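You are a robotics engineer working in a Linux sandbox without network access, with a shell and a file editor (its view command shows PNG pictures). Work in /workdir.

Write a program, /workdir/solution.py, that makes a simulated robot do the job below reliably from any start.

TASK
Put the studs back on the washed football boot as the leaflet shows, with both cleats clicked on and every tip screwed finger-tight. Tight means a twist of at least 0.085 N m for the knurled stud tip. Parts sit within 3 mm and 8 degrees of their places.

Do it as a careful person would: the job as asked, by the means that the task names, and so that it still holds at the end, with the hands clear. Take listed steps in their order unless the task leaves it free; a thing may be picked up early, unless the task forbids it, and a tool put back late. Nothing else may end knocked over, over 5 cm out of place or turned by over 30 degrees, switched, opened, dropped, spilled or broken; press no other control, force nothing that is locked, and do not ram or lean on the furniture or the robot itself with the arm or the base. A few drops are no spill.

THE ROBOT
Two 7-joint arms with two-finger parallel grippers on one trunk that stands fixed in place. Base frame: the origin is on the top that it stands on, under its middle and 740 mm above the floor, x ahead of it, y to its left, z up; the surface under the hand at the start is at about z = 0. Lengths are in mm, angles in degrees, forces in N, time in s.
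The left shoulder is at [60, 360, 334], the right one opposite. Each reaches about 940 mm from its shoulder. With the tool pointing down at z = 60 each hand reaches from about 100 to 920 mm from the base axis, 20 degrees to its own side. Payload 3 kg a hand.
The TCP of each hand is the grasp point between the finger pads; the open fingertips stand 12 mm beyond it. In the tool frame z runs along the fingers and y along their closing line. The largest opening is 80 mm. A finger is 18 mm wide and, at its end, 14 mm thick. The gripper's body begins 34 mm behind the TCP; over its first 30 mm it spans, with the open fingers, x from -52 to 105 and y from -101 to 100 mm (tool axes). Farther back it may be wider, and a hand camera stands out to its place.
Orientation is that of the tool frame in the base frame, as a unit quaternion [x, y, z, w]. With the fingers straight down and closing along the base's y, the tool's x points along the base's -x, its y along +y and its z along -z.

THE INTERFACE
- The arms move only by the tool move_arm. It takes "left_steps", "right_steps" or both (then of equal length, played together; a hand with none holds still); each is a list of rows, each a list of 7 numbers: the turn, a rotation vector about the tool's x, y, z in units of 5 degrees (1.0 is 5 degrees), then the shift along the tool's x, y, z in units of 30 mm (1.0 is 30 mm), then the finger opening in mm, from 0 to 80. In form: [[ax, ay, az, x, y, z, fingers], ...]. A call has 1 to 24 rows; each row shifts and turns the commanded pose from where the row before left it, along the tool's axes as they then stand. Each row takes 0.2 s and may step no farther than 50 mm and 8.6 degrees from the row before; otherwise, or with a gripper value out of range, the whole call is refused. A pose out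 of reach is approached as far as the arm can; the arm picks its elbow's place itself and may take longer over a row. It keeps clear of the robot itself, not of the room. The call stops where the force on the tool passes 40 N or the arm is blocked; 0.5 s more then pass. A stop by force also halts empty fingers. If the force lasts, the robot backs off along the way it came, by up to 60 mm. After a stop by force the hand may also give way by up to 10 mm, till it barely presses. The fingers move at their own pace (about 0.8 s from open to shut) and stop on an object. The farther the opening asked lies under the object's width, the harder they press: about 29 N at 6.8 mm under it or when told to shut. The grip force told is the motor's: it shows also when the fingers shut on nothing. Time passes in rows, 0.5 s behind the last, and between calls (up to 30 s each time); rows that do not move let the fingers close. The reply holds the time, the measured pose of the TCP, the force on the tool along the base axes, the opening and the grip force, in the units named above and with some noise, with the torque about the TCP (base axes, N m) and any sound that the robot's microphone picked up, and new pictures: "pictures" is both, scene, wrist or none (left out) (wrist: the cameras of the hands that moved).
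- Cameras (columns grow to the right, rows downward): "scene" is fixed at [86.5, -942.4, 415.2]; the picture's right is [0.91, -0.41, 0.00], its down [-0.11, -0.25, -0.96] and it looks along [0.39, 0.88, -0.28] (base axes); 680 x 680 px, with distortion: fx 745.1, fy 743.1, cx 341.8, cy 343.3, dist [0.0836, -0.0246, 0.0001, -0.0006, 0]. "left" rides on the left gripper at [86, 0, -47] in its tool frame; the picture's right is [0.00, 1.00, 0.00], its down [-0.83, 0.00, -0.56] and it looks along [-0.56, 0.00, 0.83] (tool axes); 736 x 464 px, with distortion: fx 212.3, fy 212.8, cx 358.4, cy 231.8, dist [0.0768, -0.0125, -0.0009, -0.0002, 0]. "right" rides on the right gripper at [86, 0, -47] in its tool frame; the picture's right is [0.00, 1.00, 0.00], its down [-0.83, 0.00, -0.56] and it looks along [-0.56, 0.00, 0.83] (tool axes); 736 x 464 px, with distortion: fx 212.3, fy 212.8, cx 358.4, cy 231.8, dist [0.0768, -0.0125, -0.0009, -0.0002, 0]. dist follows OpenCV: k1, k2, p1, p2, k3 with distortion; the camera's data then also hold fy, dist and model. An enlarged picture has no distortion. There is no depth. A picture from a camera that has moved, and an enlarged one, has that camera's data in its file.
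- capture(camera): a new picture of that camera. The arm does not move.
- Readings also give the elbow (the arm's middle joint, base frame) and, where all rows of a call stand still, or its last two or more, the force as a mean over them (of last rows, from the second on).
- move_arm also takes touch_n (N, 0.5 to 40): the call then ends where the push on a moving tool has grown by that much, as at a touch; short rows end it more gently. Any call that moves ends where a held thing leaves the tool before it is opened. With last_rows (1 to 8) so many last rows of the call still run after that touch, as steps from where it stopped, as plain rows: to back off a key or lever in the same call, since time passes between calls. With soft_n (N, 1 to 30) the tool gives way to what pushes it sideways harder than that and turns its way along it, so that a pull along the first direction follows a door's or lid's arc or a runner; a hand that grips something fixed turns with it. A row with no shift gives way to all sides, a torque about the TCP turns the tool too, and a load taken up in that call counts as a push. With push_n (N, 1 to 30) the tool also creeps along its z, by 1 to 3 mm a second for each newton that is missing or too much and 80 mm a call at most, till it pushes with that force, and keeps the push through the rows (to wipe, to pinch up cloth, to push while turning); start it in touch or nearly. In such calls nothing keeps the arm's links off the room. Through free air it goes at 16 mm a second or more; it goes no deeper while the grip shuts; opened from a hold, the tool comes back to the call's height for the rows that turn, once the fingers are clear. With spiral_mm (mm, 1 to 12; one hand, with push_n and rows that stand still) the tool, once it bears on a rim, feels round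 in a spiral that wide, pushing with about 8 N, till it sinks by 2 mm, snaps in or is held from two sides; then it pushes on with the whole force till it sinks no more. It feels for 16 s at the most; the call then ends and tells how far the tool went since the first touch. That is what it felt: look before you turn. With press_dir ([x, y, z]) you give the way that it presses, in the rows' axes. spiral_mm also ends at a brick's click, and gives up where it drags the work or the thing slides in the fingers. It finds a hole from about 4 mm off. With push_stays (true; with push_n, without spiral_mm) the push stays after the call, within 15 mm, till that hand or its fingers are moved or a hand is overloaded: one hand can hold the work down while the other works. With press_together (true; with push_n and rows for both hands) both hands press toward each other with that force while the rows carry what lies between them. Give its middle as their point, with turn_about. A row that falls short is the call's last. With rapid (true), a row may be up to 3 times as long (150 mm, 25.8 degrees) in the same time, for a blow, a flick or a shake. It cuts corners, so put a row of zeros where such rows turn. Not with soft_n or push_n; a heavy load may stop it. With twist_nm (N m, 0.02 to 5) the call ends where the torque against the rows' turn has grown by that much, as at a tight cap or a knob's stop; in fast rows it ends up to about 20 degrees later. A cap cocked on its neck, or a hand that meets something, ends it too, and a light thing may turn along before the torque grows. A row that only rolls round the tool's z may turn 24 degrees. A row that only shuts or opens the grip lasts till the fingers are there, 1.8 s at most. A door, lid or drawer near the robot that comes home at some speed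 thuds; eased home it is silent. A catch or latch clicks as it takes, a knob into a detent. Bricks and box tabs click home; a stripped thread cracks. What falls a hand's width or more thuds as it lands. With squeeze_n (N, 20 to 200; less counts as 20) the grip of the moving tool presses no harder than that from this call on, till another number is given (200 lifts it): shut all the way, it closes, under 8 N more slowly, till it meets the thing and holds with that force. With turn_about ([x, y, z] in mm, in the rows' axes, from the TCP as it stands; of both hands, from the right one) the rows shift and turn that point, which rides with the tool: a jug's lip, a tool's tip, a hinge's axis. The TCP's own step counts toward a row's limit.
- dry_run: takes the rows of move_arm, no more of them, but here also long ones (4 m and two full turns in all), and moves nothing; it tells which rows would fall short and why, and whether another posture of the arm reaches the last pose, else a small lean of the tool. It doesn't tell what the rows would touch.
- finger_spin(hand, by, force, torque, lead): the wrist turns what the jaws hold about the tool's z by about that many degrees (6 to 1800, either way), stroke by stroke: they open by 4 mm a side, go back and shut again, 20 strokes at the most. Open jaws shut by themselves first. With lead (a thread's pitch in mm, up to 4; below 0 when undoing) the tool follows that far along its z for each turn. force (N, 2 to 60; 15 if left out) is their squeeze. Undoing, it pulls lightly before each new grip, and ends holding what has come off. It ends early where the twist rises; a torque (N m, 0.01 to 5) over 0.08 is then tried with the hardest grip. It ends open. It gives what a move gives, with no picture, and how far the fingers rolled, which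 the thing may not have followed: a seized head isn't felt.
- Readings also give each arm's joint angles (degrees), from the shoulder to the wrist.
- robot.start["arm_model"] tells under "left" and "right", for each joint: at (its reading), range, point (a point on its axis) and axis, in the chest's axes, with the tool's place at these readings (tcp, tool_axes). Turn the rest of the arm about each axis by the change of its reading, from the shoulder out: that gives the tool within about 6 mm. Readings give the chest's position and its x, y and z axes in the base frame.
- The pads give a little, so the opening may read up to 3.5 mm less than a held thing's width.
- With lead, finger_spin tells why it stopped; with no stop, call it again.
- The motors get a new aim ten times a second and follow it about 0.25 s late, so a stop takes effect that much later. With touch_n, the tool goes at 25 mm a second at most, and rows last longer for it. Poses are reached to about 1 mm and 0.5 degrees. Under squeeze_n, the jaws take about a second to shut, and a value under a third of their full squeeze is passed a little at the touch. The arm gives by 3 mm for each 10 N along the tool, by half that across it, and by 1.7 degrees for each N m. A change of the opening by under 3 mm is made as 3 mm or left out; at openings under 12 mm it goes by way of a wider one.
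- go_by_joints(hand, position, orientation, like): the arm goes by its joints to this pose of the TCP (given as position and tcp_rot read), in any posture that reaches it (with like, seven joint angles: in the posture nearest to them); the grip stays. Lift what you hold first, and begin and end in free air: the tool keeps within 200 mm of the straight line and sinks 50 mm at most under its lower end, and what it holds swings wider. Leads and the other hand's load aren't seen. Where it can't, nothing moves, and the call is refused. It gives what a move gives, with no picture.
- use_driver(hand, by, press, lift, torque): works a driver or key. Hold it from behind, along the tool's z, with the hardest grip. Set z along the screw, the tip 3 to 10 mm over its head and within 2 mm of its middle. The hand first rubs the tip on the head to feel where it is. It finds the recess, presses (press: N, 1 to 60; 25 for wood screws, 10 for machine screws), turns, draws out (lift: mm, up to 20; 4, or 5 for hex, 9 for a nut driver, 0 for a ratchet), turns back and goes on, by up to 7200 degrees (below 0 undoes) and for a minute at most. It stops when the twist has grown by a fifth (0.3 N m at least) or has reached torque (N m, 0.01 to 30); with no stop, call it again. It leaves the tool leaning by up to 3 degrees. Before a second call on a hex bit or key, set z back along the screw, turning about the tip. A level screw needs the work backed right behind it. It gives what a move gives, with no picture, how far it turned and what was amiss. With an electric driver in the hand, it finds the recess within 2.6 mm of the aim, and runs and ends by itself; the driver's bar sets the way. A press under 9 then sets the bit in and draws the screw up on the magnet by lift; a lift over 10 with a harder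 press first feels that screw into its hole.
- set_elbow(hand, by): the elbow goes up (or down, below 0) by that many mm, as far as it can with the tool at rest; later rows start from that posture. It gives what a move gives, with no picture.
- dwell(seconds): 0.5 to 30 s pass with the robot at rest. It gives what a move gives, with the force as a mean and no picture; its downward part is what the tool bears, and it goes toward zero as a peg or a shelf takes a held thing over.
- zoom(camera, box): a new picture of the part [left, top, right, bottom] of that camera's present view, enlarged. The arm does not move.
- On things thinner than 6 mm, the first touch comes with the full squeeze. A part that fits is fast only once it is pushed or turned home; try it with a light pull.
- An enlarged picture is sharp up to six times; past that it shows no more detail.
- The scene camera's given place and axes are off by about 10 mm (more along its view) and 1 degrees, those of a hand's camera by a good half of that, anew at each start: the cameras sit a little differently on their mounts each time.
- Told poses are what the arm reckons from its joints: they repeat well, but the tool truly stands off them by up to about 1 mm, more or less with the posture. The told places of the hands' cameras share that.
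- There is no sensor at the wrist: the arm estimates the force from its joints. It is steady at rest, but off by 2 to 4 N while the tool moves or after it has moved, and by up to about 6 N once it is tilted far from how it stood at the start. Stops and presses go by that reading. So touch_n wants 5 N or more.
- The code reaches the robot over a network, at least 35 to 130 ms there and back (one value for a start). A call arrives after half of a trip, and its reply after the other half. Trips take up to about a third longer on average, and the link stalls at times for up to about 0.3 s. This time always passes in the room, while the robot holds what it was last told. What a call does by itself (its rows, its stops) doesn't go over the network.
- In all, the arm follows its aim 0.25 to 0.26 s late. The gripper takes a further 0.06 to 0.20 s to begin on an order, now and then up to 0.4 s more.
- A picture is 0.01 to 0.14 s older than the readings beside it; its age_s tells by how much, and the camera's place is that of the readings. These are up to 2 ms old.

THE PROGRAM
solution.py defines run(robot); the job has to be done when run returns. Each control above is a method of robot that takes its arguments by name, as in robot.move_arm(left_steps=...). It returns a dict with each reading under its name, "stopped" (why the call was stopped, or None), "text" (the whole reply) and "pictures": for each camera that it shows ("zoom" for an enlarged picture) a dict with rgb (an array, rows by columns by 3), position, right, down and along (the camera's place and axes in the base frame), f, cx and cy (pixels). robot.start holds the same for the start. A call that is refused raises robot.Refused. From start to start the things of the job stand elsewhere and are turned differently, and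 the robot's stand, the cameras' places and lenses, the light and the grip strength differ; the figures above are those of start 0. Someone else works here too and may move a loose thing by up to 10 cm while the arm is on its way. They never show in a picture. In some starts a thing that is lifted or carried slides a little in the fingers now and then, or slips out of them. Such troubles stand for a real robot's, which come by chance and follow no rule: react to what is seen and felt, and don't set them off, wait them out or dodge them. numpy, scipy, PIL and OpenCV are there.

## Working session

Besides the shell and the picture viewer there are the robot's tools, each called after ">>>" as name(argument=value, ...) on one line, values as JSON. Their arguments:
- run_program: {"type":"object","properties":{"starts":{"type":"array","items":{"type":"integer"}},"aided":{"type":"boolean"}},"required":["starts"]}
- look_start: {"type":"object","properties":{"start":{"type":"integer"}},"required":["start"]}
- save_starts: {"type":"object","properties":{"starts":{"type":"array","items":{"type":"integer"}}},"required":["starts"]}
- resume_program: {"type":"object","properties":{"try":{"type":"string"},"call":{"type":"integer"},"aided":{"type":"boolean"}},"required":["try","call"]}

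Start 0 reads:
clock: 0.0
left_position: [554.2, 363.8, 383.4]
left_tcp_rot: [0.0, 1.0, 0.0, 0.001]
left_ft_force: [0.0, 0.0, 0.0]
left_moment: [0.0, 0.0, 0.0]
left_width: 80.0
left_grasp_force: 0.0
left_joint angles: [0.8, -11.2, -1.2, 123.6, -0.2, 67.6, -0.3]
left_elbow: [78.9, 361.1, 660.0]
right_position: [638.0, -166.2, 413.2]
right_tcp_rot: [0.001, 1.0, 0.0, -0.001]
right_ft_force: [0.0, 0.0, 0.0]
right_moment: [0.0, 0.0, 0.0]
right_width: 80.0
right_grasp_force: 0.1
right_joint angles: [13.5, 8.8, 5.4, 95.4, -0.9, 76.0, 19.2]
right_elbow: [184.0, -322.0, 633.9]
chest position: [0.2, 0.1, 333.9]
chest axes: [[1.0, 0.0, 0.0], [0.0, 1.0, 0.0], [0.0, 0.0, 1.0]]
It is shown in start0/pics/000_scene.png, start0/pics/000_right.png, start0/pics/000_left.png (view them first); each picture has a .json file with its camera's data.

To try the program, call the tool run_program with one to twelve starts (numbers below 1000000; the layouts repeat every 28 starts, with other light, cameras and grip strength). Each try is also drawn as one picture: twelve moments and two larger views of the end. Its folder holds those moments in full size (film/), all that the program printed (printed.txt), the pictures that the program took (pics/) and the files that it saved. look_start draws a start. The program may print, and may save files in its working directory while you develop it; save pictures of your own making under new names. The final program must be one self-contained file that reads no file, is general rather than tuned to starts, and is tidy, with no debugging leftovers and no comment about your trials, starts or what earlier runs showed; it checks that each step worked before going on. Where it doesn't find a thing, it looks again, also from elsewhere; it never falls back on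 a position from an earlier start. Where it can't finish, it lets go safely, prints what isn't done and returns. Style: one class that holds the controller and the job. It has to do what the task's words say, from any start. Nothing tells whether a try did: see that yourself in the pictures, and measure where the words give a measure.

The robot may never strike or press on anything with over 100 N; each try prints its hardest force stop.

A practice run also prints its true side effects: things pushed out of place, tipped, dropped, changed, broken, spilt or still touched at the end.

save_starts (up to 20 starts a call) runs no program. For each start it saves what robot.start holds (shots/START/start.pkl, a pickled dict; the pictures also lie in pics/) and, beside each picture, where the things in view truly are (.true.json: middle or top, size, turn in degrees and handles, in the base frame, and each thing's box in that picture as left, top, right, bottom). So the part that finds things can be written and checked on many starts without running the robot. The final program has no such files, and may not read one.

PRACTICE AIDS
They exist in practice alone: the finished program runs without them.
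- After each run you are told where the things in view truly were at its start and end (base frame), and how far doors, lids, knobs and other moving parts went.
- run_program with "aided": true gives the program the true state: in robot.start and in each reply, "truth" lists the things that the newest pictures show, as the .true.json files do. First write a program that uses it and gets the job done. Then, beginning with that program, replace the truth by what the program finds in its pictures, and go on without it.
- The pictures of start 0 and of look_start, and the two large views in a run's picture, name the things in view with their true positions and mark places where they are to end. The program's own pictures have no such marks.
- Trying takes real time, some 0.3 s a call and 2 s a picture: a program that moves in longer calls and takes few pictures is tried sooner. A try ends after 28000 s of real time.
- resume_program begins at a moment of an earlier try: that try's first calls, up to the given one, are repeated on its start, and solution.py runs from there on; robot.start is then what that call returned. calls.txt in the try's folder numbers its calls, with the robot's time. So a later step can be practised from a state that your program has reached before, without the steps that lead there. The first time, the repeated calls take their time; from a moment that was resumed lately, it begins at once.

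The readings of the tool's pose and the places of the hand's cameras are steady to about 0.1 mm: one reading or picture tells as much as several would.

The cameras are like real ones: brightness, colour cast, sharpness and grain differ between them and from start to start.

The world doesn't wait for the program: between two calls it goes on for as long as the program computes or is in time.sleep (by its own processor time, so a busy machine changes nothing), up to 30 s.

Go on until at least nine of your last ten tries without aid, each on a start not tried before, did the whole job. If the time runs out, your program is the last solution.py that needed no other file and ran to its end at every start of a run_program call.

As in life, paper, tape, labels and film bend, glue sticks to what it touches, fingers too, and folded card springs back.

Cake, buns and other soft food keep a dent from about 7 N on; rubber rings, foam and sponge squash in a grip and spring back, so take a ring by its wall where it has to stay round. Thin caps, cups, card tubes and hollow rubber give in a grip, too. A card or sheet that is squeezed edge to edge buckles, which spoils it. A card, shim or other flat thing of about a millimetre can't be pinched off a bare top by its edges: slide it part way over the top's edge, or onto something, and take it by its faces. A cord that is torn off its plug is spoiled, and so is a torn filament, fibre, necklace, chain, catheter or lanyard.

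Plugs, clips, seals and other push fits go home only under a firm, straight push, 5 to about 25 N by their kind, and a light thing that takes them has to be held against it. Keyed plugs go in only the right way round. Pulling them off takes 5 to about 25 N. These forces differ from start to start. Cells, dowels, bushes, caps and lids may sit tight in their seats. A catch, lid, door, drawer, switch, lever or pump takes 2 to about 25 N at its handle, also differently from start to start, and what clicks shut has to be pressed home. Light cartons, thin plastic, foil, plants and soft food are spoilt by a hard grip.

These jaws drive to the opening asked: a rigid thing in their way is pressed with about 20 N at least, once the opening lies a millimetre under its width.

```bash
cd /workdir; ls -laR . | head -50; cat start0/pics/*.json; nproc; free -g; python3 -c "import cv2, scipy, numpy; print(cv2.__version__, scipy.__version__, numpy.__version__)"
```

```text
.:
total 16
drwxr-xr-x  4 agent agent 4096 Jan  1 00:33 .
drwxr-xr-x 22 root  root  4096 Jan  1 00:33 ..
drwxr-xr-x  2 agent agent 4096 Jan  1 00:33 pics
drwxr-xr-x  3 agent agent 4096 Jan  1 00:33 start0

./pics:
total 8
drwxr-xr-x 2 agent agent 4096 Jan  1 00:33 .
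drwxr-xr-x 4 agent agent 4096 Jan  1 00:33 ..

./start0:
total 12
drwxr-xr-x 3 agent agent 4096 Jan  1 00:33 .
drwxr-xr-x 4 agent agent 4096 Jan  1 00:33 ..
drwxr-xr-x 2 agent agent 4096 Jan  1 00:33 pics

./start0/pics:
total 1332
drwxr-xr-x 2 agent agent   4096 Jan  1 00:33 .
drwxr-xr-x 3 agent agent   4096 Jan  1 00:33 ..
-rw-r--r-- 1 agent agent    274 Jan  1  1970 000_left.json
-rw-r--r-- 1 agent agent 348536 Jan  1  1970 000_left.png
-rw-r--r-- 1 agent agent    275 Jan  1  1970 000_right.json
-rw-r--r-- 1 agent agent 375989 Jan  1  1970 000_right.png
-rw-r--r-- 1 agent agent    273 Jan  1  1970 000_scene.json
-rw-r--r-- 1 agent agent 613762 Jan  1  1970 000_scene.png
{"position": [468.1, 364.2, 430.5], "right": [-0.0006, 1.0, -0.0006], "down": [0.8267, 0.0008, 0.5626], "along": [0.5626, -0.0003, -0.8267], "f": 212.3, "cx": 358.4, "cy": 231.8, "fy": 212.8, "dist": [0.0768, -0.0125, -0.0009, -0.0002, 0], "model": "radial", "age_s": 0.036}{"position": [551.7, -166.3, 460.1], "right": [0.0008, 1.0, -0.0008], "down": [0.8282, -0.0003, 0.5605], "along": [0.5605, -0.0011, -0.8282], "f": 212.3, "cx": 358.4, "cy": 231.8, "fy": 212.8, "dist": [0.0768, -0.0125, -0.0009, -0.0002, 0], "model": "radial", "age_s": 0.044}{"position": [86.5, -942.4, 415.2], "right": [0.9131, -0.4077, 0.0], "down": [-0.113, -0.2531, -0.9608], "along": [0.3917, 0.8773, -0.2772], "f": 745.1, "cx": 341.8, "cy": 343.3, "fy": 743.1, "dist": [0.0836, -0.0246, 0.0001, -0.0006, 0], "model": "radial", "age_s": 0.029}2
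               total        used        free      shared  buff/cache   available
Mem:               3           0           3           0           0           3
Swap:              0           0           0
4.12.0 1.16.1 2.3.5
```

View /workdir/start0/pics/000_scene.png

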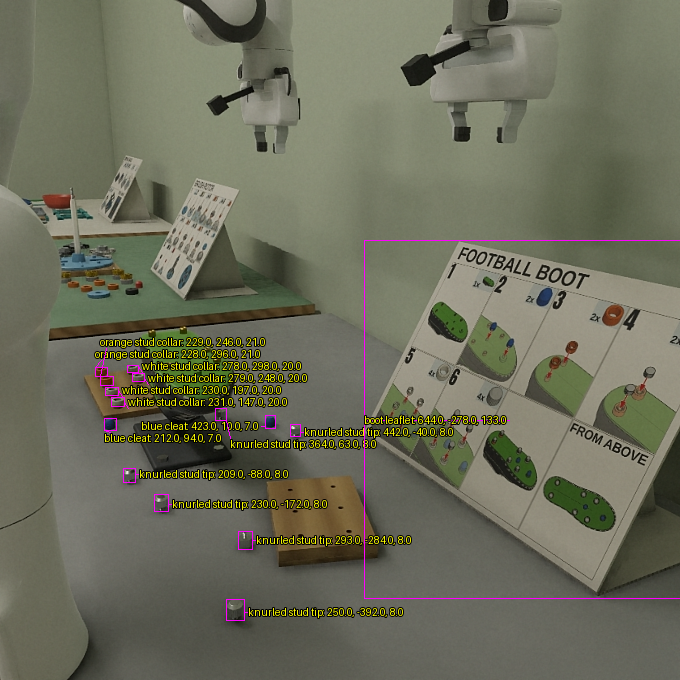

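View /workdir/start0/pics/000_right.png

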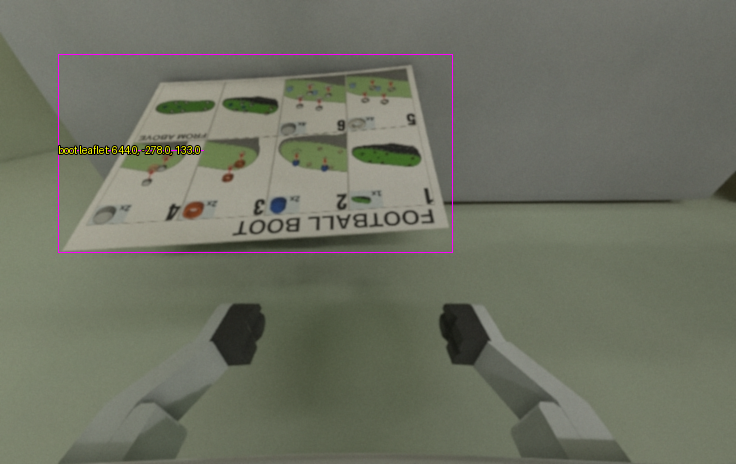

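View /workdir/start0/pics/000_left.png

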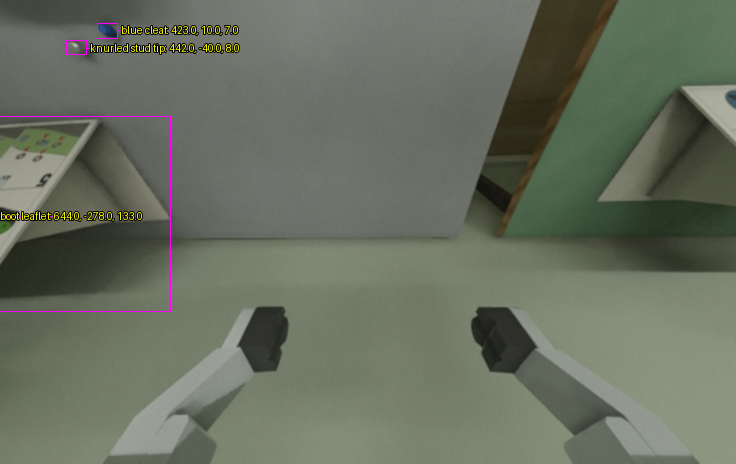

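>>> save_starts(starts=[0,1,2,3,4,5,6,7,8,9,10,11,12,13])

```text
shots/0: start.pkl, pics/000_scene.true.json, pics/000_right.true.json, pics/000_left.true.json
shots/1: start.pkl, pics/000_scene.true.json, pics/000_right.true.json, pics/000_left.true.json
shots/2: start.pkl, pics/000_scene.true.json, pics/000_right.true.json, pics/000_left.true.json
shots/3: start.pkl, pics/000_scene.true.json, pics/000_right.true.json, pics/000_left.true.json
shots/4: start.pkl, pics/000_scene.true.json, pics/000_right.true.json, pics/000_left.true.json
shots/5: start.pkl, pics/000_scene.true.json, pics/000_right.true.json, pics/000_left.true.json
shots/6: start.pkl, pics/000_scene.true.json, pics/000_right.true.json, pics/000_left.true.json
shots/7: start.pkl, pics/000_scene.true.json, pics/000_right.true.json, pics/000_left.true.json
shots/8: start.pkl, pics/000_scene.true.json, pics/000_right.true.json, pics/000_left.true.json
shots/9: start.pkl, pics/000_scene.true.json, pics/000_right.true.json, pics/000_left.true.json
shots/10: start.pkl, pics/000_scene.true.json, pics/000_right.true.json, pics/000_left.true.json
shots/11: start.pkl, pics/000_scene.true.json, pics/000_right.true.json, pics/000_left.true.json
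shots/12: start.pkl, pics/000_scene.true.json, pics/000_right.true.json, pics/000_left.true.json
shots/13: start.pkl, pics/000_scene.true.json, pics/000_right.true.json, pics/000_left.true.json
```

>>> look_start(start=1)

```text
clock: 0.0
left_position: [378.1, 409.5, 456.5]
left_tcp_rot: [0.001, 1.0, 0.0, 0.0]
left_ft_force: [0.0, 0.0, 0.0]
left_moment: [0.0, 0.0, 0.0]
left_width: 79.9
left_grasp_force: 0.0
left_joint angles: [-5.3, -43.3, -2.5, 139.1, -1.7, 84.1, -7.0]
left_elbow: [-96.0, 349.0, 620.1]
right_position: [483.3, 43.6, 414.2]
right_tcp_rot: [0.0, 1.0, 0.0, 0.0]
right_ft_force: [0.0, 0.0, 0.0]
right_moment: [0.0, 0.0, 0.0]
right_width: 79.9
right_grasp_force: 0.0
right_joint angles: [38.5, 4.1, 5.3, 101.3, -0.4, 74.7, 43.9]
right_elbow: [136.8, -288.9, 643.0]
chest position: [0.1, -0.1, 333.9]
chest axes: [[1.0, -0.0002, 0.0], [0.0002, 1.0, 0.0], [0.0, 0.0, 1.0]]
pictures: runs/002_start1/pics/000_scene.png, runs/002_start1/pics/000_right.png, runs/002_start1/pics/000_left.png
```

```bash
cd /workdir; ls; ls shots/0 shots/0/pics runs/*; cat shots/0/pics/000_scene.true.json; python3 -c "
import pickle
d=pickle.load(open('shots/0/start.pkl','rb'))
for k,v in d.items():
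    if k!='pictures': print(k, v)
print({k:{a:(b if a!='rgb' else b.shape) for a,b in v.items()} for k,v in d['pictures'].items()})
"
```

```text
pics
runs
shots
start0
runs/002_start1:
pics

shots/0:
pics
start.pkl

shots/0/pics:
000_left.json
000_left.png
000_left.true.json
000_right.json
000_right.png
000_right.true.json
000_scene.json
000_scene.png
000_scene.true.json
{"time_s": 0.0, "things": [{"name": "orange stud collar", "centre": [228.0, 296.0, 21.0], "size": [18.0, 17.0, 10.0], "yaw": -89.0, "tilt": 0, "foot_top_z": [16.0, 26.0], "box": [95, 367, 107, 376]}, {"name": "orange stud collar", "centre": [229.0, 246.0, 21.0], "size": [18.0, 17.0, 10.0], "yaw": -89.0, "tilt": 0, "foot_top_z": [16.0, 26.0], "box": [100, 376, 113, 385]}, {"name": "white stud collar", "centre": [230.0, 197.0, 20.0], "size": [18.0, 17.0, 7.0], "yaw": -89.0, "tilt": 0, "foot_top_z": [16.0, 23.0], "box": [105, 387, 118, 395]}, {"name": "white stud collar", "centre": [231.0, 147.0, 20.0], "size": [18.0, 17.0, 7.0], "yaw": -89.0, "tilt": 0, "foot_top_z": [16.0, 23.0], "box": [111, 397, 124, 406]}, {"name": "white stud collar", "centre": [278.0, 298.0, 20.0], "size": [18.0, 17.0, 7.0], "yaw": -89.0, "tilt": 0, "foot_top_z": [16.0, 23.0], "box": [127, 365, 138, 372]}, {"name": "white stud collar", "centre": [279.0, 248.0, 20.0], "size": [18.0, 17.0, 7.0], "yaw": -89.0, "tilt": 0, "foot_top_z": [16.0, 23.0], "box": [132, 373, 144, 381]}, {"name": "blue cleat", "centre": [423.0, 10.0, 7.0], "size": [14.0, 14.0, 14.0], "yaw": -38.0, "tilt": 0, "foot_top_z": [0.0, 14.0], "box": [265, 415, 275, 428]}, {"name": "blue cleat", "centre": [212.0, 94.0, 7.0], "size": [14.0, 14.0, 14.0], "yaw": 157.0, "tilt": 0, "foot_top_z": [0.0, 14.0], "box": [104, 418, 116, 430]}, {"name": "knurled stud tip", "centre":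 [442.0, -40.0, 8.0], "size": [14.0, 14.0, 16.0], "yaw": 111.0, "tilt": 0, "foot_top_z": [0.0, 17.0], "box": [290, 424, 300, 436]}, {"name": "knurled stud tip", "centre": [209.0, -88.0, 8.0], "size": [14.0, 14.0, 16.0], "yaw": 74.0, "tilt": 0, "foot_top_z": [0.0, 17.0], "box": [123, 468, 135, 482]}, {"name": "knurled stud tip", "centre": [293.0, -284.0, 8.0], "size": [14.0, 14.0, 16.0], "yaw": -156.0, "tilt": 180, "foot_top_z": [0.0, 17.0], "box": [238, 531, 252, 549]}, {"name": "knurled stud tip", "centre": [364.0, 63.0, 8.0], "size": [14.0, 14.0, 16.0], "yaw": -22.0, "tilt": 0, "foot_top_z": [0.0, 17.0], "box": [215, 408, 226, 420]}, {"name": "knurled stud tip", "centre": [230.0, -172.0, 8.0], "size": [14.0, 14.0, 16.0], "yaw": 124.0, "tilt": 0, "foot_top_z": [0.0, 17.0], "box": [154, 494, 168, 511]}, {"name": "knurled stud tip", "centre": [250.0, -392.0, 8.0], "size": [14.0, 14.0, 16.0], "yaw": 78.0, "tilt": 0, "foot_top_z": [0.0, 17.0], "box": [226, 599, 244, 620]}, {"name": "boot leaflet", "centre": [644.0, -278.0, 133.0], "size": [420.0, 193.0, 265.0], "yaw": -85.0, "tilt": 0, "foot_top_z": [0.0, 265.0], "box": [364, 240, 690, 598]}]}stopped None
text clock: 0.0
left_position: [554.2, 363.8, 383.4]
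left_tcp_rot: [0.0, 1.0, 0.0, 0.001]
left_ft_force: [0.0, 0.0, 0.0]
left_moment: [0.0, 0.0, 0.0]
left_width: 80.0
left_grasp_force: 0.0
left_joint angles: [0.8, -11.2, -1.2, 123.6, -0.2, 67.6, -0.3]
left_elbow: [78.9, 361.1, 660.0]
right_position: [638.0, -166.2, 413.2]
right_tcp_rot: [0.001, 1.0, 0.0, -0.001]
right_ft_force: [0.0, 0.0, 0.0]
right_moment: [0.0, 0.0, 0.0]
right_width: 80.0
right_grasp_force: 0.1
right_joint angles: [13.5, 8.8, 5.4, 95.4, -0.9, 76.0, 19.2]
right_elbow: [184.0, -322.0, 633.9]
chest position: [0.2, 0.1, 333.9]
chest axes: [[1.0, 0.0, 0.0], [0.0, 1.0, 0.0], [0.0, 0.0, 1.0]]
clock 0.0
left_position [554.2, 363.8, 383.4]
left_tcp_rot [0.0, 1.0, 0.0, 0.001]
left_ft_force [0.0, 0.0, 0.0]
left_moment [0.0, 0.0, 0.0]
left_width 80.0
left_grasp_force 0.0
left_joint angles [0.8, -11.2, -1.2, 123.6, -0.2, 67.6, -0.3]
left_elbow [78.9, 361.1, 660.0]
right_position [638.0, -166.2, 413.2]
right_tcp_rot [0.001, 1.0, 0.0, -0.001]
right_ft_force [0.0, 0.0, 0.0]
right_moment [0.0, 0.0, 0.0]
right_width 80.0
right_grasp_force 0.1
right_joint angles [13.5, 8.8, 5.4, 95.4, -0.9, 76.0, 19.2]
right_elbow [184.0, -322.0, 633.9]
chest position [0.2, 0.1, 333.9]
chest axes [[1.0, 0.0, 0.0], [0.0, 1.0, 0.0], [0.0, 0.0, 1.0]]
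arm_model {'left': {'at': [0.77, -11.24, -1.15, 123.6, -0.22, 67.58, -0.27], 'range': [[-164.0, 164.0], [-99.0, 99.0], [-164.0, 164.0], [6.0, 174.0], [-164.0, 164.0], [-33.0, 179.0], [-209.0, 119.0]], 'point': [[60.0, 360.0, 0.0], [60.0, 360.0, 0.0], [-1.6, 360.8, 310.0], [79.3, 361.4, 326.1], [465.8, 363.6, 256.2], [465.8, 363.6, 256.2], [553.9, 364.0, 149.3]], 'axis': [[0.0, 0.0, -1.0], [0.0134, 0.9999, 0.0], [0.1949, -0.0026, -0.9808], [-0.0063, 1.0, -0.0039], [-0.9248, -0.0044, 0.3805], [-0.0049, 1.0, -0.0003], [-0.001, 0.0003, 1.0]], 'slides': [False, False, False, False, False, False, False], 'tcp': [554.0, 363.9, 49.3], 'tool_axes': [[-1.0, -0.0002, -0.001], [-0.0002, 1.0, -0.0003], [0.001, -0.0003, -1.0]]}, 'right': {'at': [13.53, 8.78, 5.42, 95.36, -0.85, 76.01, 19.17], 'range': [[-164.0, 164.0], [-99.0, 99.0], [-164.0, 164.0], [6.0, 174.0], [-164.0, 164.0], [-33.0, 179.0], [-209.0, 119.0]], 'point': [[60.0, -360.0, 0.0], [60.0, -360.0, 0.0], [106.9, -348.7, 312.3], [184.0, -322.2, 299.8], [555.3, -194.9, 286.3], [555.3, -194.9, 286.3], [638.3, -166.2, 179.2]], 'axis': [[0.0, 0.0, 1.0], [-0.234, 0.9722, 0.0], [0.1483, 0.0357, 0.9883], [-0.3236, 0.9461, 0.0144], [0.9165, 0.3173, -0.2435], [-0.3271, 0.945, 0.0], [-0.0017, -0.0006, -1.0]], 'slides': [False, False, False, False, False, False, False], 'tcp': [638.1, -166.2, 79.2], 'tool_axes': [[-1.0, 0.0013, 0.0017], [0.0013, 1.0, -0.0006], [-0.0017, -0.0006, -1.0]]}}
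{'scene': {'position': array([  86.5, -942.4,  415.2]), 'right': array([ 0.9131, -0.4077,  0.    ]), 'down': array([-0.113 , -0.2531, -0.9608]), 'along': array([ 0.3917,  0.8773, -0.2772]), 'f': 745.1, 'cx': 341.8, 'cy': 343.3, 'fy': 743.1, 'dist': array([ 0.0836, -0.0246,  0.0001, -0.0006,  0.    ]), 'model': 'radial', 'age_s': 0.029, 'rgb': (680, 680, 3)}, 'right': {'position': array([ 551.7, -166.3,  460.1]), 'right': array([ 8.e-04,  1.e+00, -8.e-04]), 'down': array([ 8.282e-01, -3.000e-04,  5.605e-01]), 'along': array([ 0.5605, -0.0011, -0.8282]), 'f': 212.3, 'cx': 358.4, 'cy': 231.8, 'fy': 212.8, 'dist': array([ 0.0768, -0.0125, -0.0009, -0.0002,  0.    ]), 'model': 'radial', 'age_s': 0.044, 'rgb': (464, 736, 3)}, 'left': {'position': array([468.1, 364.2, 430.5]), 'right': array([-6.e-04,  1.e+00, -6.e-04]), 'down': array([8.267e-01, 8.000e-04, 5.626e-01]), 'along': array([ 5.626e-01, -3.000e-04, -8.267e-01]), 'f': 212.3, 'cx': 358.4, 'cy': 231.8, 'fy': 212.8, 'dist': array([ 0.0768, -0.0125, -0.0009, -0.0002,  0.    ]), 'model': 'radial', 'age_s': 0.036, 'rgb': (464, 736, 3)}}
```

View /workdir/runs/002_start1/pics/000_scene.png

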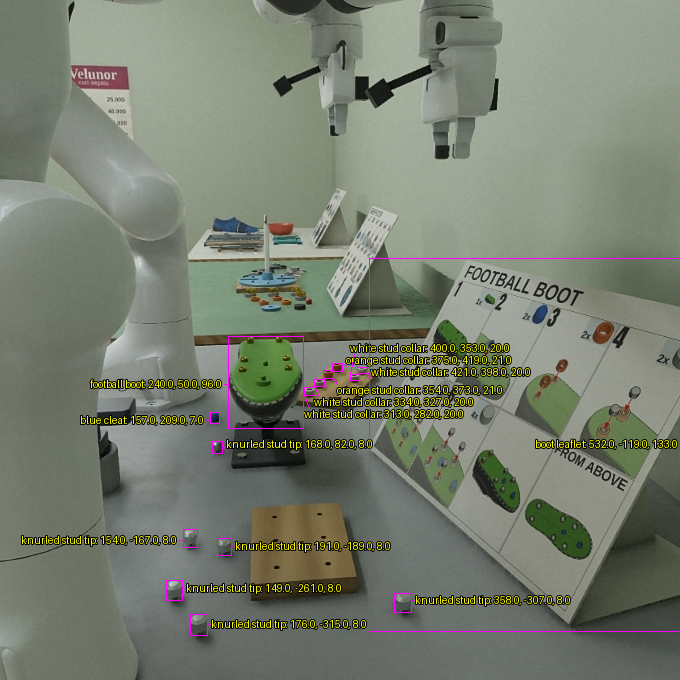

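```bash
cd /workdir; mkdir -p v; python3 -c "
import pickle, cv2, numpy as np
for g,ss in enumerate([[0,1,2,3,4,5],[6,7,8,9,10,11]]):
    ims=[pickle.load(open(f'shots/{s}/start.pkl','rb'))['pictures']['scene']['rgb'][...,::-1] for s in ss]
    cv2.imwrite(f'v/sc{g}.png',np.vstack([np.hstack(ims[:3]),np.hstack(ims[3:])]))
import json
for s in range(14):
    th={}
    for c in ['scene','left','right']:
        for t in json.load(open(f'shots/{s}/pics/000_{c}.true.json'))['things']:
            th[(t['name'],tuple(t['centre']))]=t
    print('---',s)
    for k,t in sorted(th.items()):
        print(t['name'],t['centre'],t['size'],t['yaw'],t['tilt'],t['foot_top_z'], {a:b for a,b in t.items() if a not in ('name','centre','size','yaw','tilt','foot_top_z','box')})
"
```

```text
--- 0
blue cleat [212.0, 94.0, 7.0] [14.0, 14.0, 14.0] 157.0 0 [0.0, 14.0] {}
blue cleat [423.0, 10.0, 7.0] [14.0, 14.0, 14.0] -38.0 0 [0.0, 14.0] {}
boot leaflet [644.0, -278.0, 133.0] [420.0, 193.0, 265.0] -85.0 0 [0.0, 265.0] {}
knurled stud tip [209.0, -88.0, 8.0] [14.0, 14.0, 16.0] 74.0 0 [0.0, 17.0] {}
knurled stud tip [230.0, -172.0, 8.0] [14.0, 14.0, 16.0] 124.0 0 [0.0, 17.0] {}
knurled stud tip [250.0, -392.0, 8.0] [14.0, 14.0, 16.0] 78.0 0 [0.0, 17.0] {}
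knurled stud tip [293.0, -284.0, 8.0] [14.0, 14.0, 16.0] -156.0 180 [0.0, 17.0] {}
knurled stud tip [364.0, 63.0, 8.0] [14.0, 14.0, 16.0] -22.0 0 [0.0, 17.0] {}
knurled stud tip [442.0, -40.0, 8.0] [14.0, 14.0, 16.0] 111.0 0 [0.0, 17.0] {}
orange stud collar [228.0, 296.0, 21.0] [18.0, 17.0, 10.0] -89.0 0 [16.0, 26.0] {}
orange stud collar [229.0, 246.0, 21.0] [18.0, 17.0, 10.0] -89.0 0 [16.0, 26.0] {}
white stud collar [230.0, 197.0, 20.0] [18.0, 17.0, 7.0] -89.0 0 [16.0, 23.0] {}
white stud collar [231.0, 147.0, 20.0] [18.0, 17.0, 7.0] -89.0 0 [16.0, 23.0] {}
white stud collar [278.0, 298.0, 20.0] [18.0, 17.0, 7.0] -89.0 0 [16.0, 23.0] {}
white stud collar [279.0, 248.0, 20.0] [18.0, 17.0, 7.0] -89.0 0 [16.0, 23.0] {}
--- 1
blue cleat [157.0, 209.0, 7.0] [14.0, 14.0, 14.0] -35.0 0 [0.0, 14.0] {}
boot leaflet [532.0, -119.0, 133.0] [420.0, 193.0, 265.0] -74.0 0 [0.0, 265.0] {}
football boot [240.0, 50.0, 96.0] [258.0, 95.0, 110.0] -90.0 0 [41.0, 152.0] {}
knurled stud tip [149.0, -261.0, 8.0] [14.0, 14.0, 16.0] 63.0 0 [0.0, 17.0] {}
knurled stud tip [154.0, -167.0, 8.0] [14.0, 14.0, 16.0] 121.0 0 [0.0, 17.0] {}
knurled stud tip [168.0, 82.0, 8.0] [14.0, 14.0, 16.0] -78.0 0 [0.0, 17.0] {}
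knurled stud tip [176.0, -315.0, 8.0] [14.0, 14.0, 16.0] 58.0 0 [0.0, 17.0] {}
knurled stud tip [191.0, -189.0, 8.0] [14.0, 14.0, 16.0] -7.0 0 [0.0, 17.0] {}
knurled stud tip [358.0, -307.0, 8.0] [14.0, 14.0, 16.0] 95.0 0 [0.0, 17.0] {}
orange stud collar [354.0, 373.0, 21.0] [18.0, 17.0, 10.0] -114.0 0 [16.0, 26.0] {}
orange stud collar [375.0, 419.0, 21.0] [18.0, 17.0, 10.0] -114.0 0 [16.0, 26.0] {}
white stud collar [313.0, 282.0, 20.0] [18.0, 17.0, 7.0] -114.0 0 [16.0, 23.0] {}
white stud collar [334.0, 327.0, 20.0] [18.0, 17.0, 7.0] -114.0 0 [16.0, 23.0] {}
white stud collar [400.0, 353.0, 20.0] [18.0, 17.0, 7.0] -114.0 0 [16.0, 23.0] {}
white stud collar [421.0, 398.0, 20.0] [18.0, 17.0, 7.0] -114.0 0 [16.0, 23.0] {}
--- 2
blue cleat [201.0, -29.0, 7.0] [14.0, 14.0, 14.0] 14.0 0 [0.0, 14.0] {}
blue cleat [236.0, 282.0, 7.0] [14.0, 14.0, 14.0] -141.0 0 [0.0, 14.0] {}
boot leaflet [513.0, -442.0, 133.0] [420.0, 193.0, 265.0] -89.0 0 [0.0, 265.0] {}
knurled stud tip [315.0, -468.0, 8.0] [14.0, 14.0, 16.0] -54.0 0 [0.0, 17.0] {}
knurled stud tip [376.0, -254.0, 8.0] [14.0, 14.0, 16.0] -84.0 0 [0.0, 17.0] {}
knurled stud tip [378.0, -12.0, 8.0] [14.0, 14.0, 16.0] -50.0 0 [0.0, 17.0] {}
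knurled stud tip [385.0, -225.0, 8.0] [14.0, 14.0, 16.0] 161.0 0 [0.0, 17.0] {}
knurled stud tip [434.0, -143.0, 8.0] [14.0, 14.0, 16.0] -84.0 0 [0.0, 17.0] {}
orange stud collar [338.0, 240.0, 21.0] [18.0, 17.0, 10.0] -110.0 0 [16.0, 26.0] {}
orange stud collar [355.0, 288.0, 21.0] [18.0, 17.0, 10.0] -110.0 0 [16.0, 26.0] {}
peg board [353.0, 208.0, 10.0] [200.0, 100.0, 20.0] -110.0 0 [0.0, 20.0] {}
white stud collar [304.0, 146.0, 20.0] [18.0, 17.0, 7.0] -110.0 0 [16.0, 23.0] {}
white stud collar [321.0, 193.0, 20.0] [18.0, 17.0, 7.0] -110.0 0 [16.0, 23.0] {}
white stud collar [385.0, 224.0, 20.0] [18.0, 17.0, 7.0] -110.0 0 [16.0, 23.0] {}
white stud collar [402.0, 271.0, 20.0] [18.0, 17.0, 7.0] -110.0 0 [16.0, 23.0] {}
--- 3
blue cleat [286.0, 368.0, 7.0] [14.0, 14.0, 14.0] -138.0 0 [0.0, 14.0] {}
blue cleat [395.0, 384.0, 7.0] [14.0, 14.0, 14.0] 84.0 0 [0.0, 14.0] {}
boot leaflet [627.0, -247.0, 133.0] [420.0, 193.0, 265.0] -94.0 0 [0.0, 265.0] {}
football boot [290.0, -50.0, 96.0] [258.0, 95.0, 110.0] -90.0 0 [41.0, 152.0] {}
knurled stud tip [200.0, -234.0, 8.0] [14.0, 14.0, 16.0] 45.0 0 [0.0, 17.0] {}
knurled stud tip [211.0, -179.0, 8.0] [14.0, 14.0, 16.0] -155.0 0 [0.0, 17.0] {}
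knurled stud tip [265.0, -282.0, 8.0] [14.0, 14.0, 16.0] 125.0 0 [0.0, 17.0] {}
knurled stud tip [323.0, -412.0, 8.0] [14.0, 14.0, 16.0] -171.0 0 [0.0, 17.0] {}
knurled stud tip [416.0, -315.0, 8.0] [14.0, 14.0, 16.0] -31.0 0 [0.0, 17.0] {}
knurled stud tip [422.0, -201.0, 8.0] [14.0, 14.0, 16.0] 144.0 0 [0.0, 17.0] {}
orange stud collar [191.0, 258.0, 21.0] [18.0, 17.0, 10.0] -73.0 0 [16.0, 26.0] {}
orange stud collar [206.0, 210.0, 21.0] [18.0, 17.0, 10.0] -73.0 0 [16.0, 26.0] {}
white stud collar [220.0, 162.0, 20.0] [18.0, 17.0, 7.0] -73.0 0 [16.0, 23.0] {}
white stud collar [234.0, 114.0, 20.0] [18.0, 17.0, 7.0] -73.0 0 [16.0, 23.0] {}
white stud collar [239.0, 272.0, 20.0] [18.0, 17.0, 7.0] -73.0 0 [16.0, 23.0] {}
white stud collar [253.0, 224.0, 20.0] [18.0, 17.0, 7.0] -73.0 0 [16.0, 23.0] {}
--- 4
blue cleat [357.0, -36.0, 7.0] [14.0, 14.0, 14.0] -2.0 0 [0.0, 14.0] {}
blue cleat [384.0, 145.0, 7.0] [14.0, 14.0, 14.0] 138.0 0 [0.0, 14.0] {}
boot leaflet [595.0, -166.0, 133.0] [420.0, 193.0, 265.0] -94.0 0 [0.0, 265.0] {}
football boot [290.0, 50.0, 96.0] [258.0, 95.0, 110.0] -90.0 0 [41.0, 152.0] {}
knurled stud tip [210.0, -208.0, 8.0] [14.0, 14.0, 16.0] 131.0 0 [0.0, 17.0] {}
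knurled stud tip [231.0, -91.0, 8.0] [14.0, 14.0, 16.0] 142.0 0 [0.0, 17.0] {}
knurled stud tip [360.0, -300.0, 8.0] [14.0, 14.0, 16.0] -62.0 0 [0.0, 17.0] {}
knurled stud tip [403.0, -317.0, 8.0] [14.0, 14.0, 16.0] -173.0 0 [0.0, 17.0] {}
knurled stud tip [410.0, 26.0, 8.0] [14.0, 14.0, 16.0] -4.0 0 [0.0, 17.0] {}
knurled stud tip [426.0, -167.0, 8.0] [14.0, 14.0, 16.0] 43.0 0 [0.0, 17.0] {}
orange stud collar [335.0, 364.0, 21.0] [18.0, 17.0, 10.0] -101.0 0 [16.0, 26.0] {}
orange stud collar [344.0, 413.0, 21.0] [18.0, 17.0, 10.0] -101.0 0 [16.0, 26.0] {}
white stud collar [316.0, 266.0, 20.0] [18.0, 17.0, 7.0] -101.0 0 [16.0, 23.0] {}
white stud collar [325.0, 315.0, 20.0] [18.0, 17.0, 7.0] -101.0 0 [16.0, 23.0] {}
white stud collar [384.0, 355.0, 20.0] [18.0, 17.0, 7.0] -101.0 0 [16.0, 23.0] {}
white stud collar [393.0, 404.0, 20.0] [18.0, 17.0, 7.0] -101.0 0 [16.0, 23.0] {}
--- 5
blue cleat [166.0, 216.0, 7.0] [14.0, 14.0, 14.0] 124.0 0 [0.0, 14.0] {}
boot leaflet [589.0, -287.0, 133.0] [420.0, 193.0, 265.0] -91.0 0 [0.0, 265.0] {}
knurled stud tip [153.0, -53.0, 8.0] [14.0, 14.0, 16.0] -51.0 0 [0.0, 17.0] {}
knurled stud tip [167.0, -105.0, 8.0] [14.0, 14.0, 16.0] 71.0 0 [0.0, 17.0] {}
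knurled stud tip [183.0, -212.0, 8.0] [14.0, 14.0, 16.0] -43.0 0 [0.0, 17.0] {}
knurled stud tip [362.0, -361.0, 8.0] [14.0, 14.0, 16.0] 12.0 0 [0.0, 17.0] {}
knurled stud tip [365.0, -183.0, 8.0] [14.0, 14.0, 16.0] 125.0 0 [0.0, 17.0] {}
knurled stud tip [376.0, -395.0, 8.0] [14.0, 14.0, 16.0] 119.0 0 [0.0, 17.0] {}
orange stud collar [329.0, 247.0, 21.0] [18.0, 17.0, 10.0] -74.0 0 [16.0, 26.0] {}
orange stud collar [343.0, 198.0, 21.0] [18.0, 17.0, 10.0] -74.0 0 [16.0, 26.0] {}
white stud collar [356.0, 150.0, 20.0] [18.0, 17.0, 7.0] -74.0 0 [16.0, 23.0] {}
white stud collar [370.0, 102.0, 20.0] [18.0, 17.0, 7.0] -74.0 0 [16.0, 23.0] {}
white stud collar [378.0, 260.0, 20.0] [18.0, 17.0, 7.0] -74.0 0 [16.0, 23.0] {}
white stud collar [391.0, 212.0, 20.0] [18.0, 17.0, 7.0] -74.0 0 [16.0, 23.0] {}
--- 6
blue cleat [148.0, 161.0, 7.0] [14.0, 14.0, 14.0] 15.0 0 [0.0, 14.0] {}
blue cleat [213.0, -45.0, 7.0] [14.0, 14.0, 14.0] -55.0 0 [0.0, 14.0] {}
football boot [240.0, -200.0, 96.0] [258.0, 95.0, 110.0] -90.0 0 [41.0, 152.0] {}
knurled stud tip [184.0, -468.0, 8.0] [14.0, 14.0, 16.0] 136.0 0 [0.0, 17.0] {}
knurled stud tip [306.0, -557.0, 8.0] [14.0, 14.0, 16.0] 85.0 0 [0.0, 17.0] {}
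knurled stud tip [328.0, -176.0, 8.0] [14.0, 14.0, 16.0] -109.0 0 [0.0, 17.0] {}
knurled stud tip [329.0, -241.0, 8.0] [14.0, 14.0, 16.0] 33.0 0 [0.0, 17.0] {}
knurled stud tip [345.0, -579.0, 8.0] [14.0, 14.0, 16.0] 52.0 0 [0.0, 17.0] {}
knurled stud tip [359.0, -443.0, 8.0] [14.0, 14.0, 16.0] -141.0 0 [0.0, 17.0] {}
orange stud collar [358.0, 17.0, 21.0] [18.0, 17.0, 10.0] -89.0 0 [16.0, 26.0] {}
orange stud collar [358.0, 67.0, 21.0] [18.0, 17.0, 10.0] -89.0 0 [16.0, 26.0] {}
peg board [383.0, -8.0, 10.0] [200.0, 100.0, 20.0] -89.0 0 [0.0, 20.0] {}
white stud collar [359.0, -83.0, 20.0] [18.0, 17.0, 7.0] -89.0 0 [16.0, 23.0] {}
white stud collar [359.0, -33.0, 20.0] [18.0, 17.0, 7.0] -89.0 0 [16.0, 23.0] {}
white stud collar [408.0, 18.0, 20.0] [18.0, 17.0, 7.0] -89.0 0 [16.0, 23.0] {}
white stud collar [408.0, 68.0, 20.0] [18.0, 17.0, 7.0] -89.0 0 [16.0, 23.0] {}
--- 7
blue cleat [372.0, 147.0, 7.0] [14.0, 14.0, 14.0] -95.0 0 [0.0, 14.0] {}
blue cleat [414.0, 25.0, 7.0] [14.0, 14.0, 14.0] -27.0 0 [0.0, 14.0] {}
boot leaflet [583.0, -150.0, 133.0] [420.0, 193.0, 265.0] -88.0 0 [0.0, 265.0] {}
knurled stud tip [209.0, -64.0, 8.0] [14.0, 14.0, 16.0] 126.0 0 [0.0, 17.0] {}
knurled stud tip [219.0, -264.0, 8.0] [14.0, 14.0, 16.0] -108.0 0 [0.0, 17.0] {}
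knurled stud tip [323.0, -79.0, 8.0] [14.0, 14.0, 16.0] -109.0 0 [0.0, 17.0] {}
knurled stud tip [356.0, -307.0, 8.0] [14.0, 14.0, 16.0] 119.0 0 [0.0, 17.0] {}
knurled stud tip [383.0, -48.0, 8.0] [14.0, 14.0, 16.0] 106.0 0 [0.0, 17.0] {}
knurled stud tip [408.0, -173.0, 8.0] [14.0, 14.0, 16.0] 99.0 0 [0.0, 17.0] {}
white stud collar [412.0, 380.0, 20.0] [18.0, 17.0, 7.0] -83.0 0 [16.0, 23.0] {}
white stud collar [419.0, 331.0, 20.0] [18.0, 17.0, 7.0] -83.0 0 [16.0, 23.0] {}
--- 8
blue cleat [314.0, 150.0, 7.0] [14.0, 14.0, 14.0] 174.0 0 [0.0, 14.0] {}
blue cleat [473.0, 186.0, 7.0] [14.0, 14.0, 14.0] 103.0 0 [0.0, 14.0] {}
boot leaflet [637.0, -238.0, 133.0] [420.0, 193.0, 265.0] -90.0 0 [0.0, 265.0] {}
football boot [290.0, 0.0, 96.0] [258.0, 95.0, 110.0] -90.0 0 [41.0, 152.0] {}
knurled stud tip [189.0, -134.0, 7.0] [14.0, 14.0, 16.0] -83.0 90 [-1.0, 15.0] {}
knurled stud tip [216.0, 20.0, 8.0] [14.0, 14.0, 16.0] -157.0 0 [0.0, 17.0] {}
knurled stud tip [382.0, -354.0, 8.0] [14.0, 14.0, 16.0] -169.0 0 [0.0, 17.0] {}
knurled stud tip [392.0, -82.0, 8.0] [14.0, 14.0, 16.0] 123.0 0 [0.0, 17.0] {}
knurled stud tip [418.0, -189.0, 8.0] [14.0, 14.0, 16.0] -148.0 0 [0.0, 17.0] {}
knurled stud tip [421.0, -144.0, 8.0] [14.0, 14.0, 16.0] -58.0 0 [0.0, 17.0] {}
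orange stud collar [389.0, 305.0, 21.0] [18.0, 17.0, 10.0] -89.0 0 [16.0, 26.0] {}
orange stud collar [390.0, 255.0, 21.0] [18.0, 17.0, 10.0] -89.0 0 [16.0, 26.0] {}
white stud collar [390.0, 205.0, 20.0] [18.0, 17.0, 7.0] -89.0 0 [16.0, 23.0] {}
white stud collar [391.0, 155.0, 20.0] [18.0, 17.0, 7.0] -89.0 0 [16.0, 23.0] {}
white stud collar [439.0, 305.0, 20.0] [18.0, 17.0, 7.0] -89.0 0 [16.0, 23.0] {}
white stud collar [440.0, 255.0, 20.0] [18.0, 17.0, 7.0] -89.0 0 [16.0, 23.0] {}
--- 9
blue cleat [211.0, 238.0, 7.0] [14.0, 14.0, 14.0] -25.0 0 [0.0, 14.0] {}
blue cleat [436.0, 99.0, 7.0] [14.0, 14.0, 14.0] 29.0 0 [0.0, 14.0] {}
football boot [290.0, 50.0, 96.0] [258.0, 95.0, 110.0] -90.0 0 [41.0, 152.0] {}
knurled stud tip [200.0, -164.0, 8.0] [14.0, 14.0, 16.0] -103.0 0 [0.0, 17.0] {}
knurled stud tip [212.0, 161.0, 8.0] [14.0, 14.0, 16.0] -97.0 0 [0.0, 17.0] {}
knurled stud tip [223.0, -313.0, 8.0] [14.0, 14.0, 16.0] 146.0 0 [0.0, 17.0] {}
knurled stud tip [258.0, -338.0, 8.0] [14.0, 14.0, 16.0] 133.0 0 [0.0, 17.0] {}
knurled stud tip [355.0, -96.0, 8.0] [14.0, 14.0, 16.0] -38.0 0 [0.0, 17.0] {}
knurled stud tip [384.0, -18.0, 8.0] [14.0, 14.0, 16.0] 174.0 0 [0.0, 17.0] {}
orange stud collar [383.0, 304.0, 21.0] [18.0, 17.0, 10.0] -111.0 0 [16.0, 26.0] {}
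orange stud collar [401.0, 350.0, 21.0] [18.0, 17.0, 10.0] -111.0 0 [16.0, 26.0] {}
white stud collar [347.0, 210.0, 20.0] [18.0, 17.0, 7.0] -111.0 0 [16.0, 23.0] {}
white stud collar [365.0, 257.0, 20.0] [18.0, 17.0, 7.0] -111.0 0 [16.0, 23.0] {}
white stud collar [430.0, 286.0, 20.0] [18.0, 17.0, 7.0] -111.0 0 [16.0, 23.0] {}
white stud collar [448.0, 332.0, 20.0] [18.0, 17.0, 7.0] -111.0 0 [16.0, 23.0] {}
--- 10
blue cleat [251.0, 513.0, 7.0] [14.0, 14.0, 14.0] -58.0 0 [0.0, 14.0] {}
blue cleat [411.0, 335.0, 7.0] [14.0, 14.0, 14.0] -131.0 0 [0.0, 14.0] {}
boot leaflet [528.0, -95.0, 133.0] [420.0, 193.0, 265.0] -86.0 0 [0.0, 265.0] {}
football boot [290.0, 150.0, 96.0] [258.0, 95.0, 110.0] -90.0 0 [41.0, 152.0] {}
knurled stud tip [219.0, 84.0, 8.0] [14.0, 14.0, 16.0] -89.0 0 [0.0, 17.0] {}
knurled stud tip [231.0, 213.0, 8.0] [14.0, 14.0, 16.0] -11.0 0 [0.0, 17.0] {}
knurled stud tip [239.0, -128.0, 8.0] [14.0, 14.0, 16.0] -88.0 0 [0.0, 17.0] {}
knurled stud tip [264.0, -243.0, 8.0] [14.0, 14.0, 16.0] -3.0 0 [0.0, 17.0] {}
knurled stud tip [315.0, -4.0, 8.0] [14.0, 14.0, 16.0] 90.0 0 [0.0, 17.0] {}
knurled stud tip [369.0, 76.0, 8.0] [14.0, 14.0, 16.0] -46.0 0 [0.0, 17.0] {}
orange stud collar [295.0, 487.0, 21.0] [18.0, 17.0, 10.0] -90.0 0 [16.0, 26.0] {}
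orange stud collar [295.0, 537.0, 21.0] [18.0, 17.0, 10.0] -90.0 0 [16.0, 26.0] {}
white stud collar [296.0, 387.0, 20.0] [18.0, 17.0, 7.0] -90.0 0 [16.0, 23.0] {}
white stud collar [296.0, 437.0, 20.0] [18.0, 17.0, 7.0] -90.0 0 [16.0, 23.0] {}
white stud collar [345.0, 487.0, 20.0] [18.0, 17.0, 7.0] -90.0 0 [16.0, 23.0] {}
white stud collar [345.0, 537.0, 20.0] [18.0, 17.0, 7.0] -90.0 0 [16.0, 23.0] {}
--- 11
blue cleat [208.0, 7.0, 7.0] [14.0, 14.0, 14.0] 59.0 0 [0.0, 14.0] {}
blue cleat [381.0, 240.0, 7.0] [14.0, 14.0, 14.0] 0.0 0 [0.0, 14.0] {}
boot leaflet [542.0, -401.0, 133.0] [420.0, 193.0, 265.0] -96.0 0 [0.0, 265.0] {}
football boot [290.0, -50.0, 96.0] [258.0, 95.0, 110.0] -90.0 0 [41.0, 152.0] {}
knurled stud tip [225.0, -136.0, 8.0] [14.0, 14.0, 16.0] -6.0 0 [0.0, 17.0] {}
knurled stud tip [250.0, -165.0, 7.0] [14.0, 14.0, 16.0] -168.0 90 [-2.0, 16.0] {}
knurled stud tip [255.0, -385.0, 8.0] [14.0, 14.0, 16.0] 110.0 0 [0.0, 17.0] {}
knurled stud tip [270.0, -438.0, 8.0] [14.0, 14.0, 16.0] 73.0 0 [0.0, 17.0] {}
knurled stud tip [327.0, -396.0, 8.0] [14.0, 14.0, 16.0] -86.0 0 [0.0, 17.0] {}
knurled stud tip [400.0, -257.0, 8.0] [14.0, 14.0, 16.0] 111.0 0 [0.0, 17.0] {}
orange stud collar [230.0, 299.0, 21.0] [18.0, 17.0, 10.0] -78.0 0 [16.0, 26.0] {}
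orange stud collar [241.0, 250.0, 21.0] [18.0, 17.0, 10.0] -78.0 0 [16.0, 26.0] {}
white stud collar [251.0, 201.0, 20.0] [18.0, 17.0, 7.0] -78.0 0 [16.0, 23.0] {}
white stud collar [262.0, 152.0, 20.0] [18.0, 17.0, 7.0] -78.0 0 [16.0, 23.0] {}
white stud collar [279.0, 310.0, 20.0] [18.0, 17.0, 7.0] -78.0 0 [16.0, 23.0] {}
white stud collar [289.0, 261.0, 20.0] [18.0, 17.0, 7.0] -78.0 0 [16.0, 23.0] {}
--- 12
blue cleat [277.0, -35.0, 7.0] [14.0, 14.0, 14.0] -73.0 0 [0.0, 14.0] {}
blue cleat [376.0, 210.0, 7.0] [14.0, 14.0, 14.0] 13.0 0 [0.0, 14.0] {}
boot leaflet [587.0, -119.0, 133.0] [420.0, 193.0, 265.0] -93.0 0 [0.0, 265.0] {}
football boot [240.0, 100.0, 96.0] [258.0, 95.0, 110.0] -90.0 0 [41.0, 152.0] {}
knurled stud tip [162.0, -246.0, 8.0] [14.0, 14.0, 16.0] -97.0 0 [0.0, 17.0] {}
knurled stud tip [210.0, -60.0, 8.0] [14.0, 14.0, 16.0] -60.0 0 [0.0, 17.0] {}
knurled stud tip [226.0, -290.0, 8.0] [14.0, 14.0, 16.0] 158.0 0 [0.0, 17.0] {}
knurled stud tip [331.0, 222.0, 8.0] [14.0, 14.0, 16.0] -128.0 0 [0.0, 17.0] {}
knurled stud tip [346.0, -5.0, 8.0] [14.0, 14.0, 16.0] -90.0 0 [0.0, 17.0] {}
knurled stud tip [361.0, 127.0, 8.0] [14.0, 14.0, 16.0] -163.0 0 [0.0, 17.0] {}
orange stud collar [358.0, 402.0, 21.0] [18.0, 17.0, 10.0] -113.0 0 [16.0, 26.0] {}
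orange stud collar [377.0, 448.0, 21.0] [18.0, 17.0, 10.0] -113.0 0 [16.0, 26.0] {}
white stud collar [320.0, 309.0, 20.0] [18.0, 17.0, 7.0] -113.0 0 [16.0, 23.0] {}
white stud collar [339.0, 356.0, 20.0] [18.0, 17.0, 7.0] -113.0 0 [16.0, 23.0] {}
white stud collar [404.0, 383.0, 20.0] [18.0, 17.0, 7.0] -113.0 0 [16.0, 23.0] {}
white stud collar [423.0, 429.0, 20.0] [18.0, 17.0, 7.0] -113.0 0 [16.0, 23.0] {}
--- 13
blue cleat [443.0, 62.0, 7.0] [14.0, 14.0, 14.0] 127.0 0 [0.0, 14.0] {}
boot leaflet [577.0, -222.0, 133.0] [420.0, 193.0, 265.0] -84.0 0 [0.0, 265.0] {}
drilled block [354.0, -288.0, 9.0] [150.0, 100.0, 18.0] -72.0 0 [0.0, 18.0] {}
football boot [290.0, -50.0, 96.0] [258.0, 95.0, 110.0] -90.0 0 [41.0, 152.0] {}
knurled stud tip [224.0, -262.0, 8.0] [14.0, 14.0, 16.0] -88.0 0 [0.0, 17.0] {}
knurled stud tip [226.0, -116.0, 8.0] [14.0, 14.0, 16.0] -168.0 0 [0.0, 17.0] {}
knurled stud tip [239.0, -181.0, 8.0] [14.0, 14.0, 16.0] 125.0 0 [0.0, 17.0] {}
knurled stud tip [257.0, -335.0, 8.0] [14.0, 14.0, 16.0] 136.0 0 [0.0, 17.0] {}
knurled stud tip [298.0, -301.0, 8.0] [14.0, 14.0, 16.0] -87.0 0 [0.0, 17.0] {}
knurled stud tip [386.0, -118.0, 8.0] [14.0, 14.0, 16.0] 150.0 0 [0.0, 17.0] {}
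orange stud collar [236.0, 268.0, 21.0] [18.0, 17.0, 10.0] -59.0 0 [16.0, 26.0] {}
orange stud collar [262.0, 225.0, 21.0] [18.0, 17.0, 10.0] -59.0 0 [16.0, 26.0] {}
white stud collar [287.0, 182.0, 20.0] [18.0, 17.0, 7.0] -59.0 0 [16.0, 23.0] {}
```

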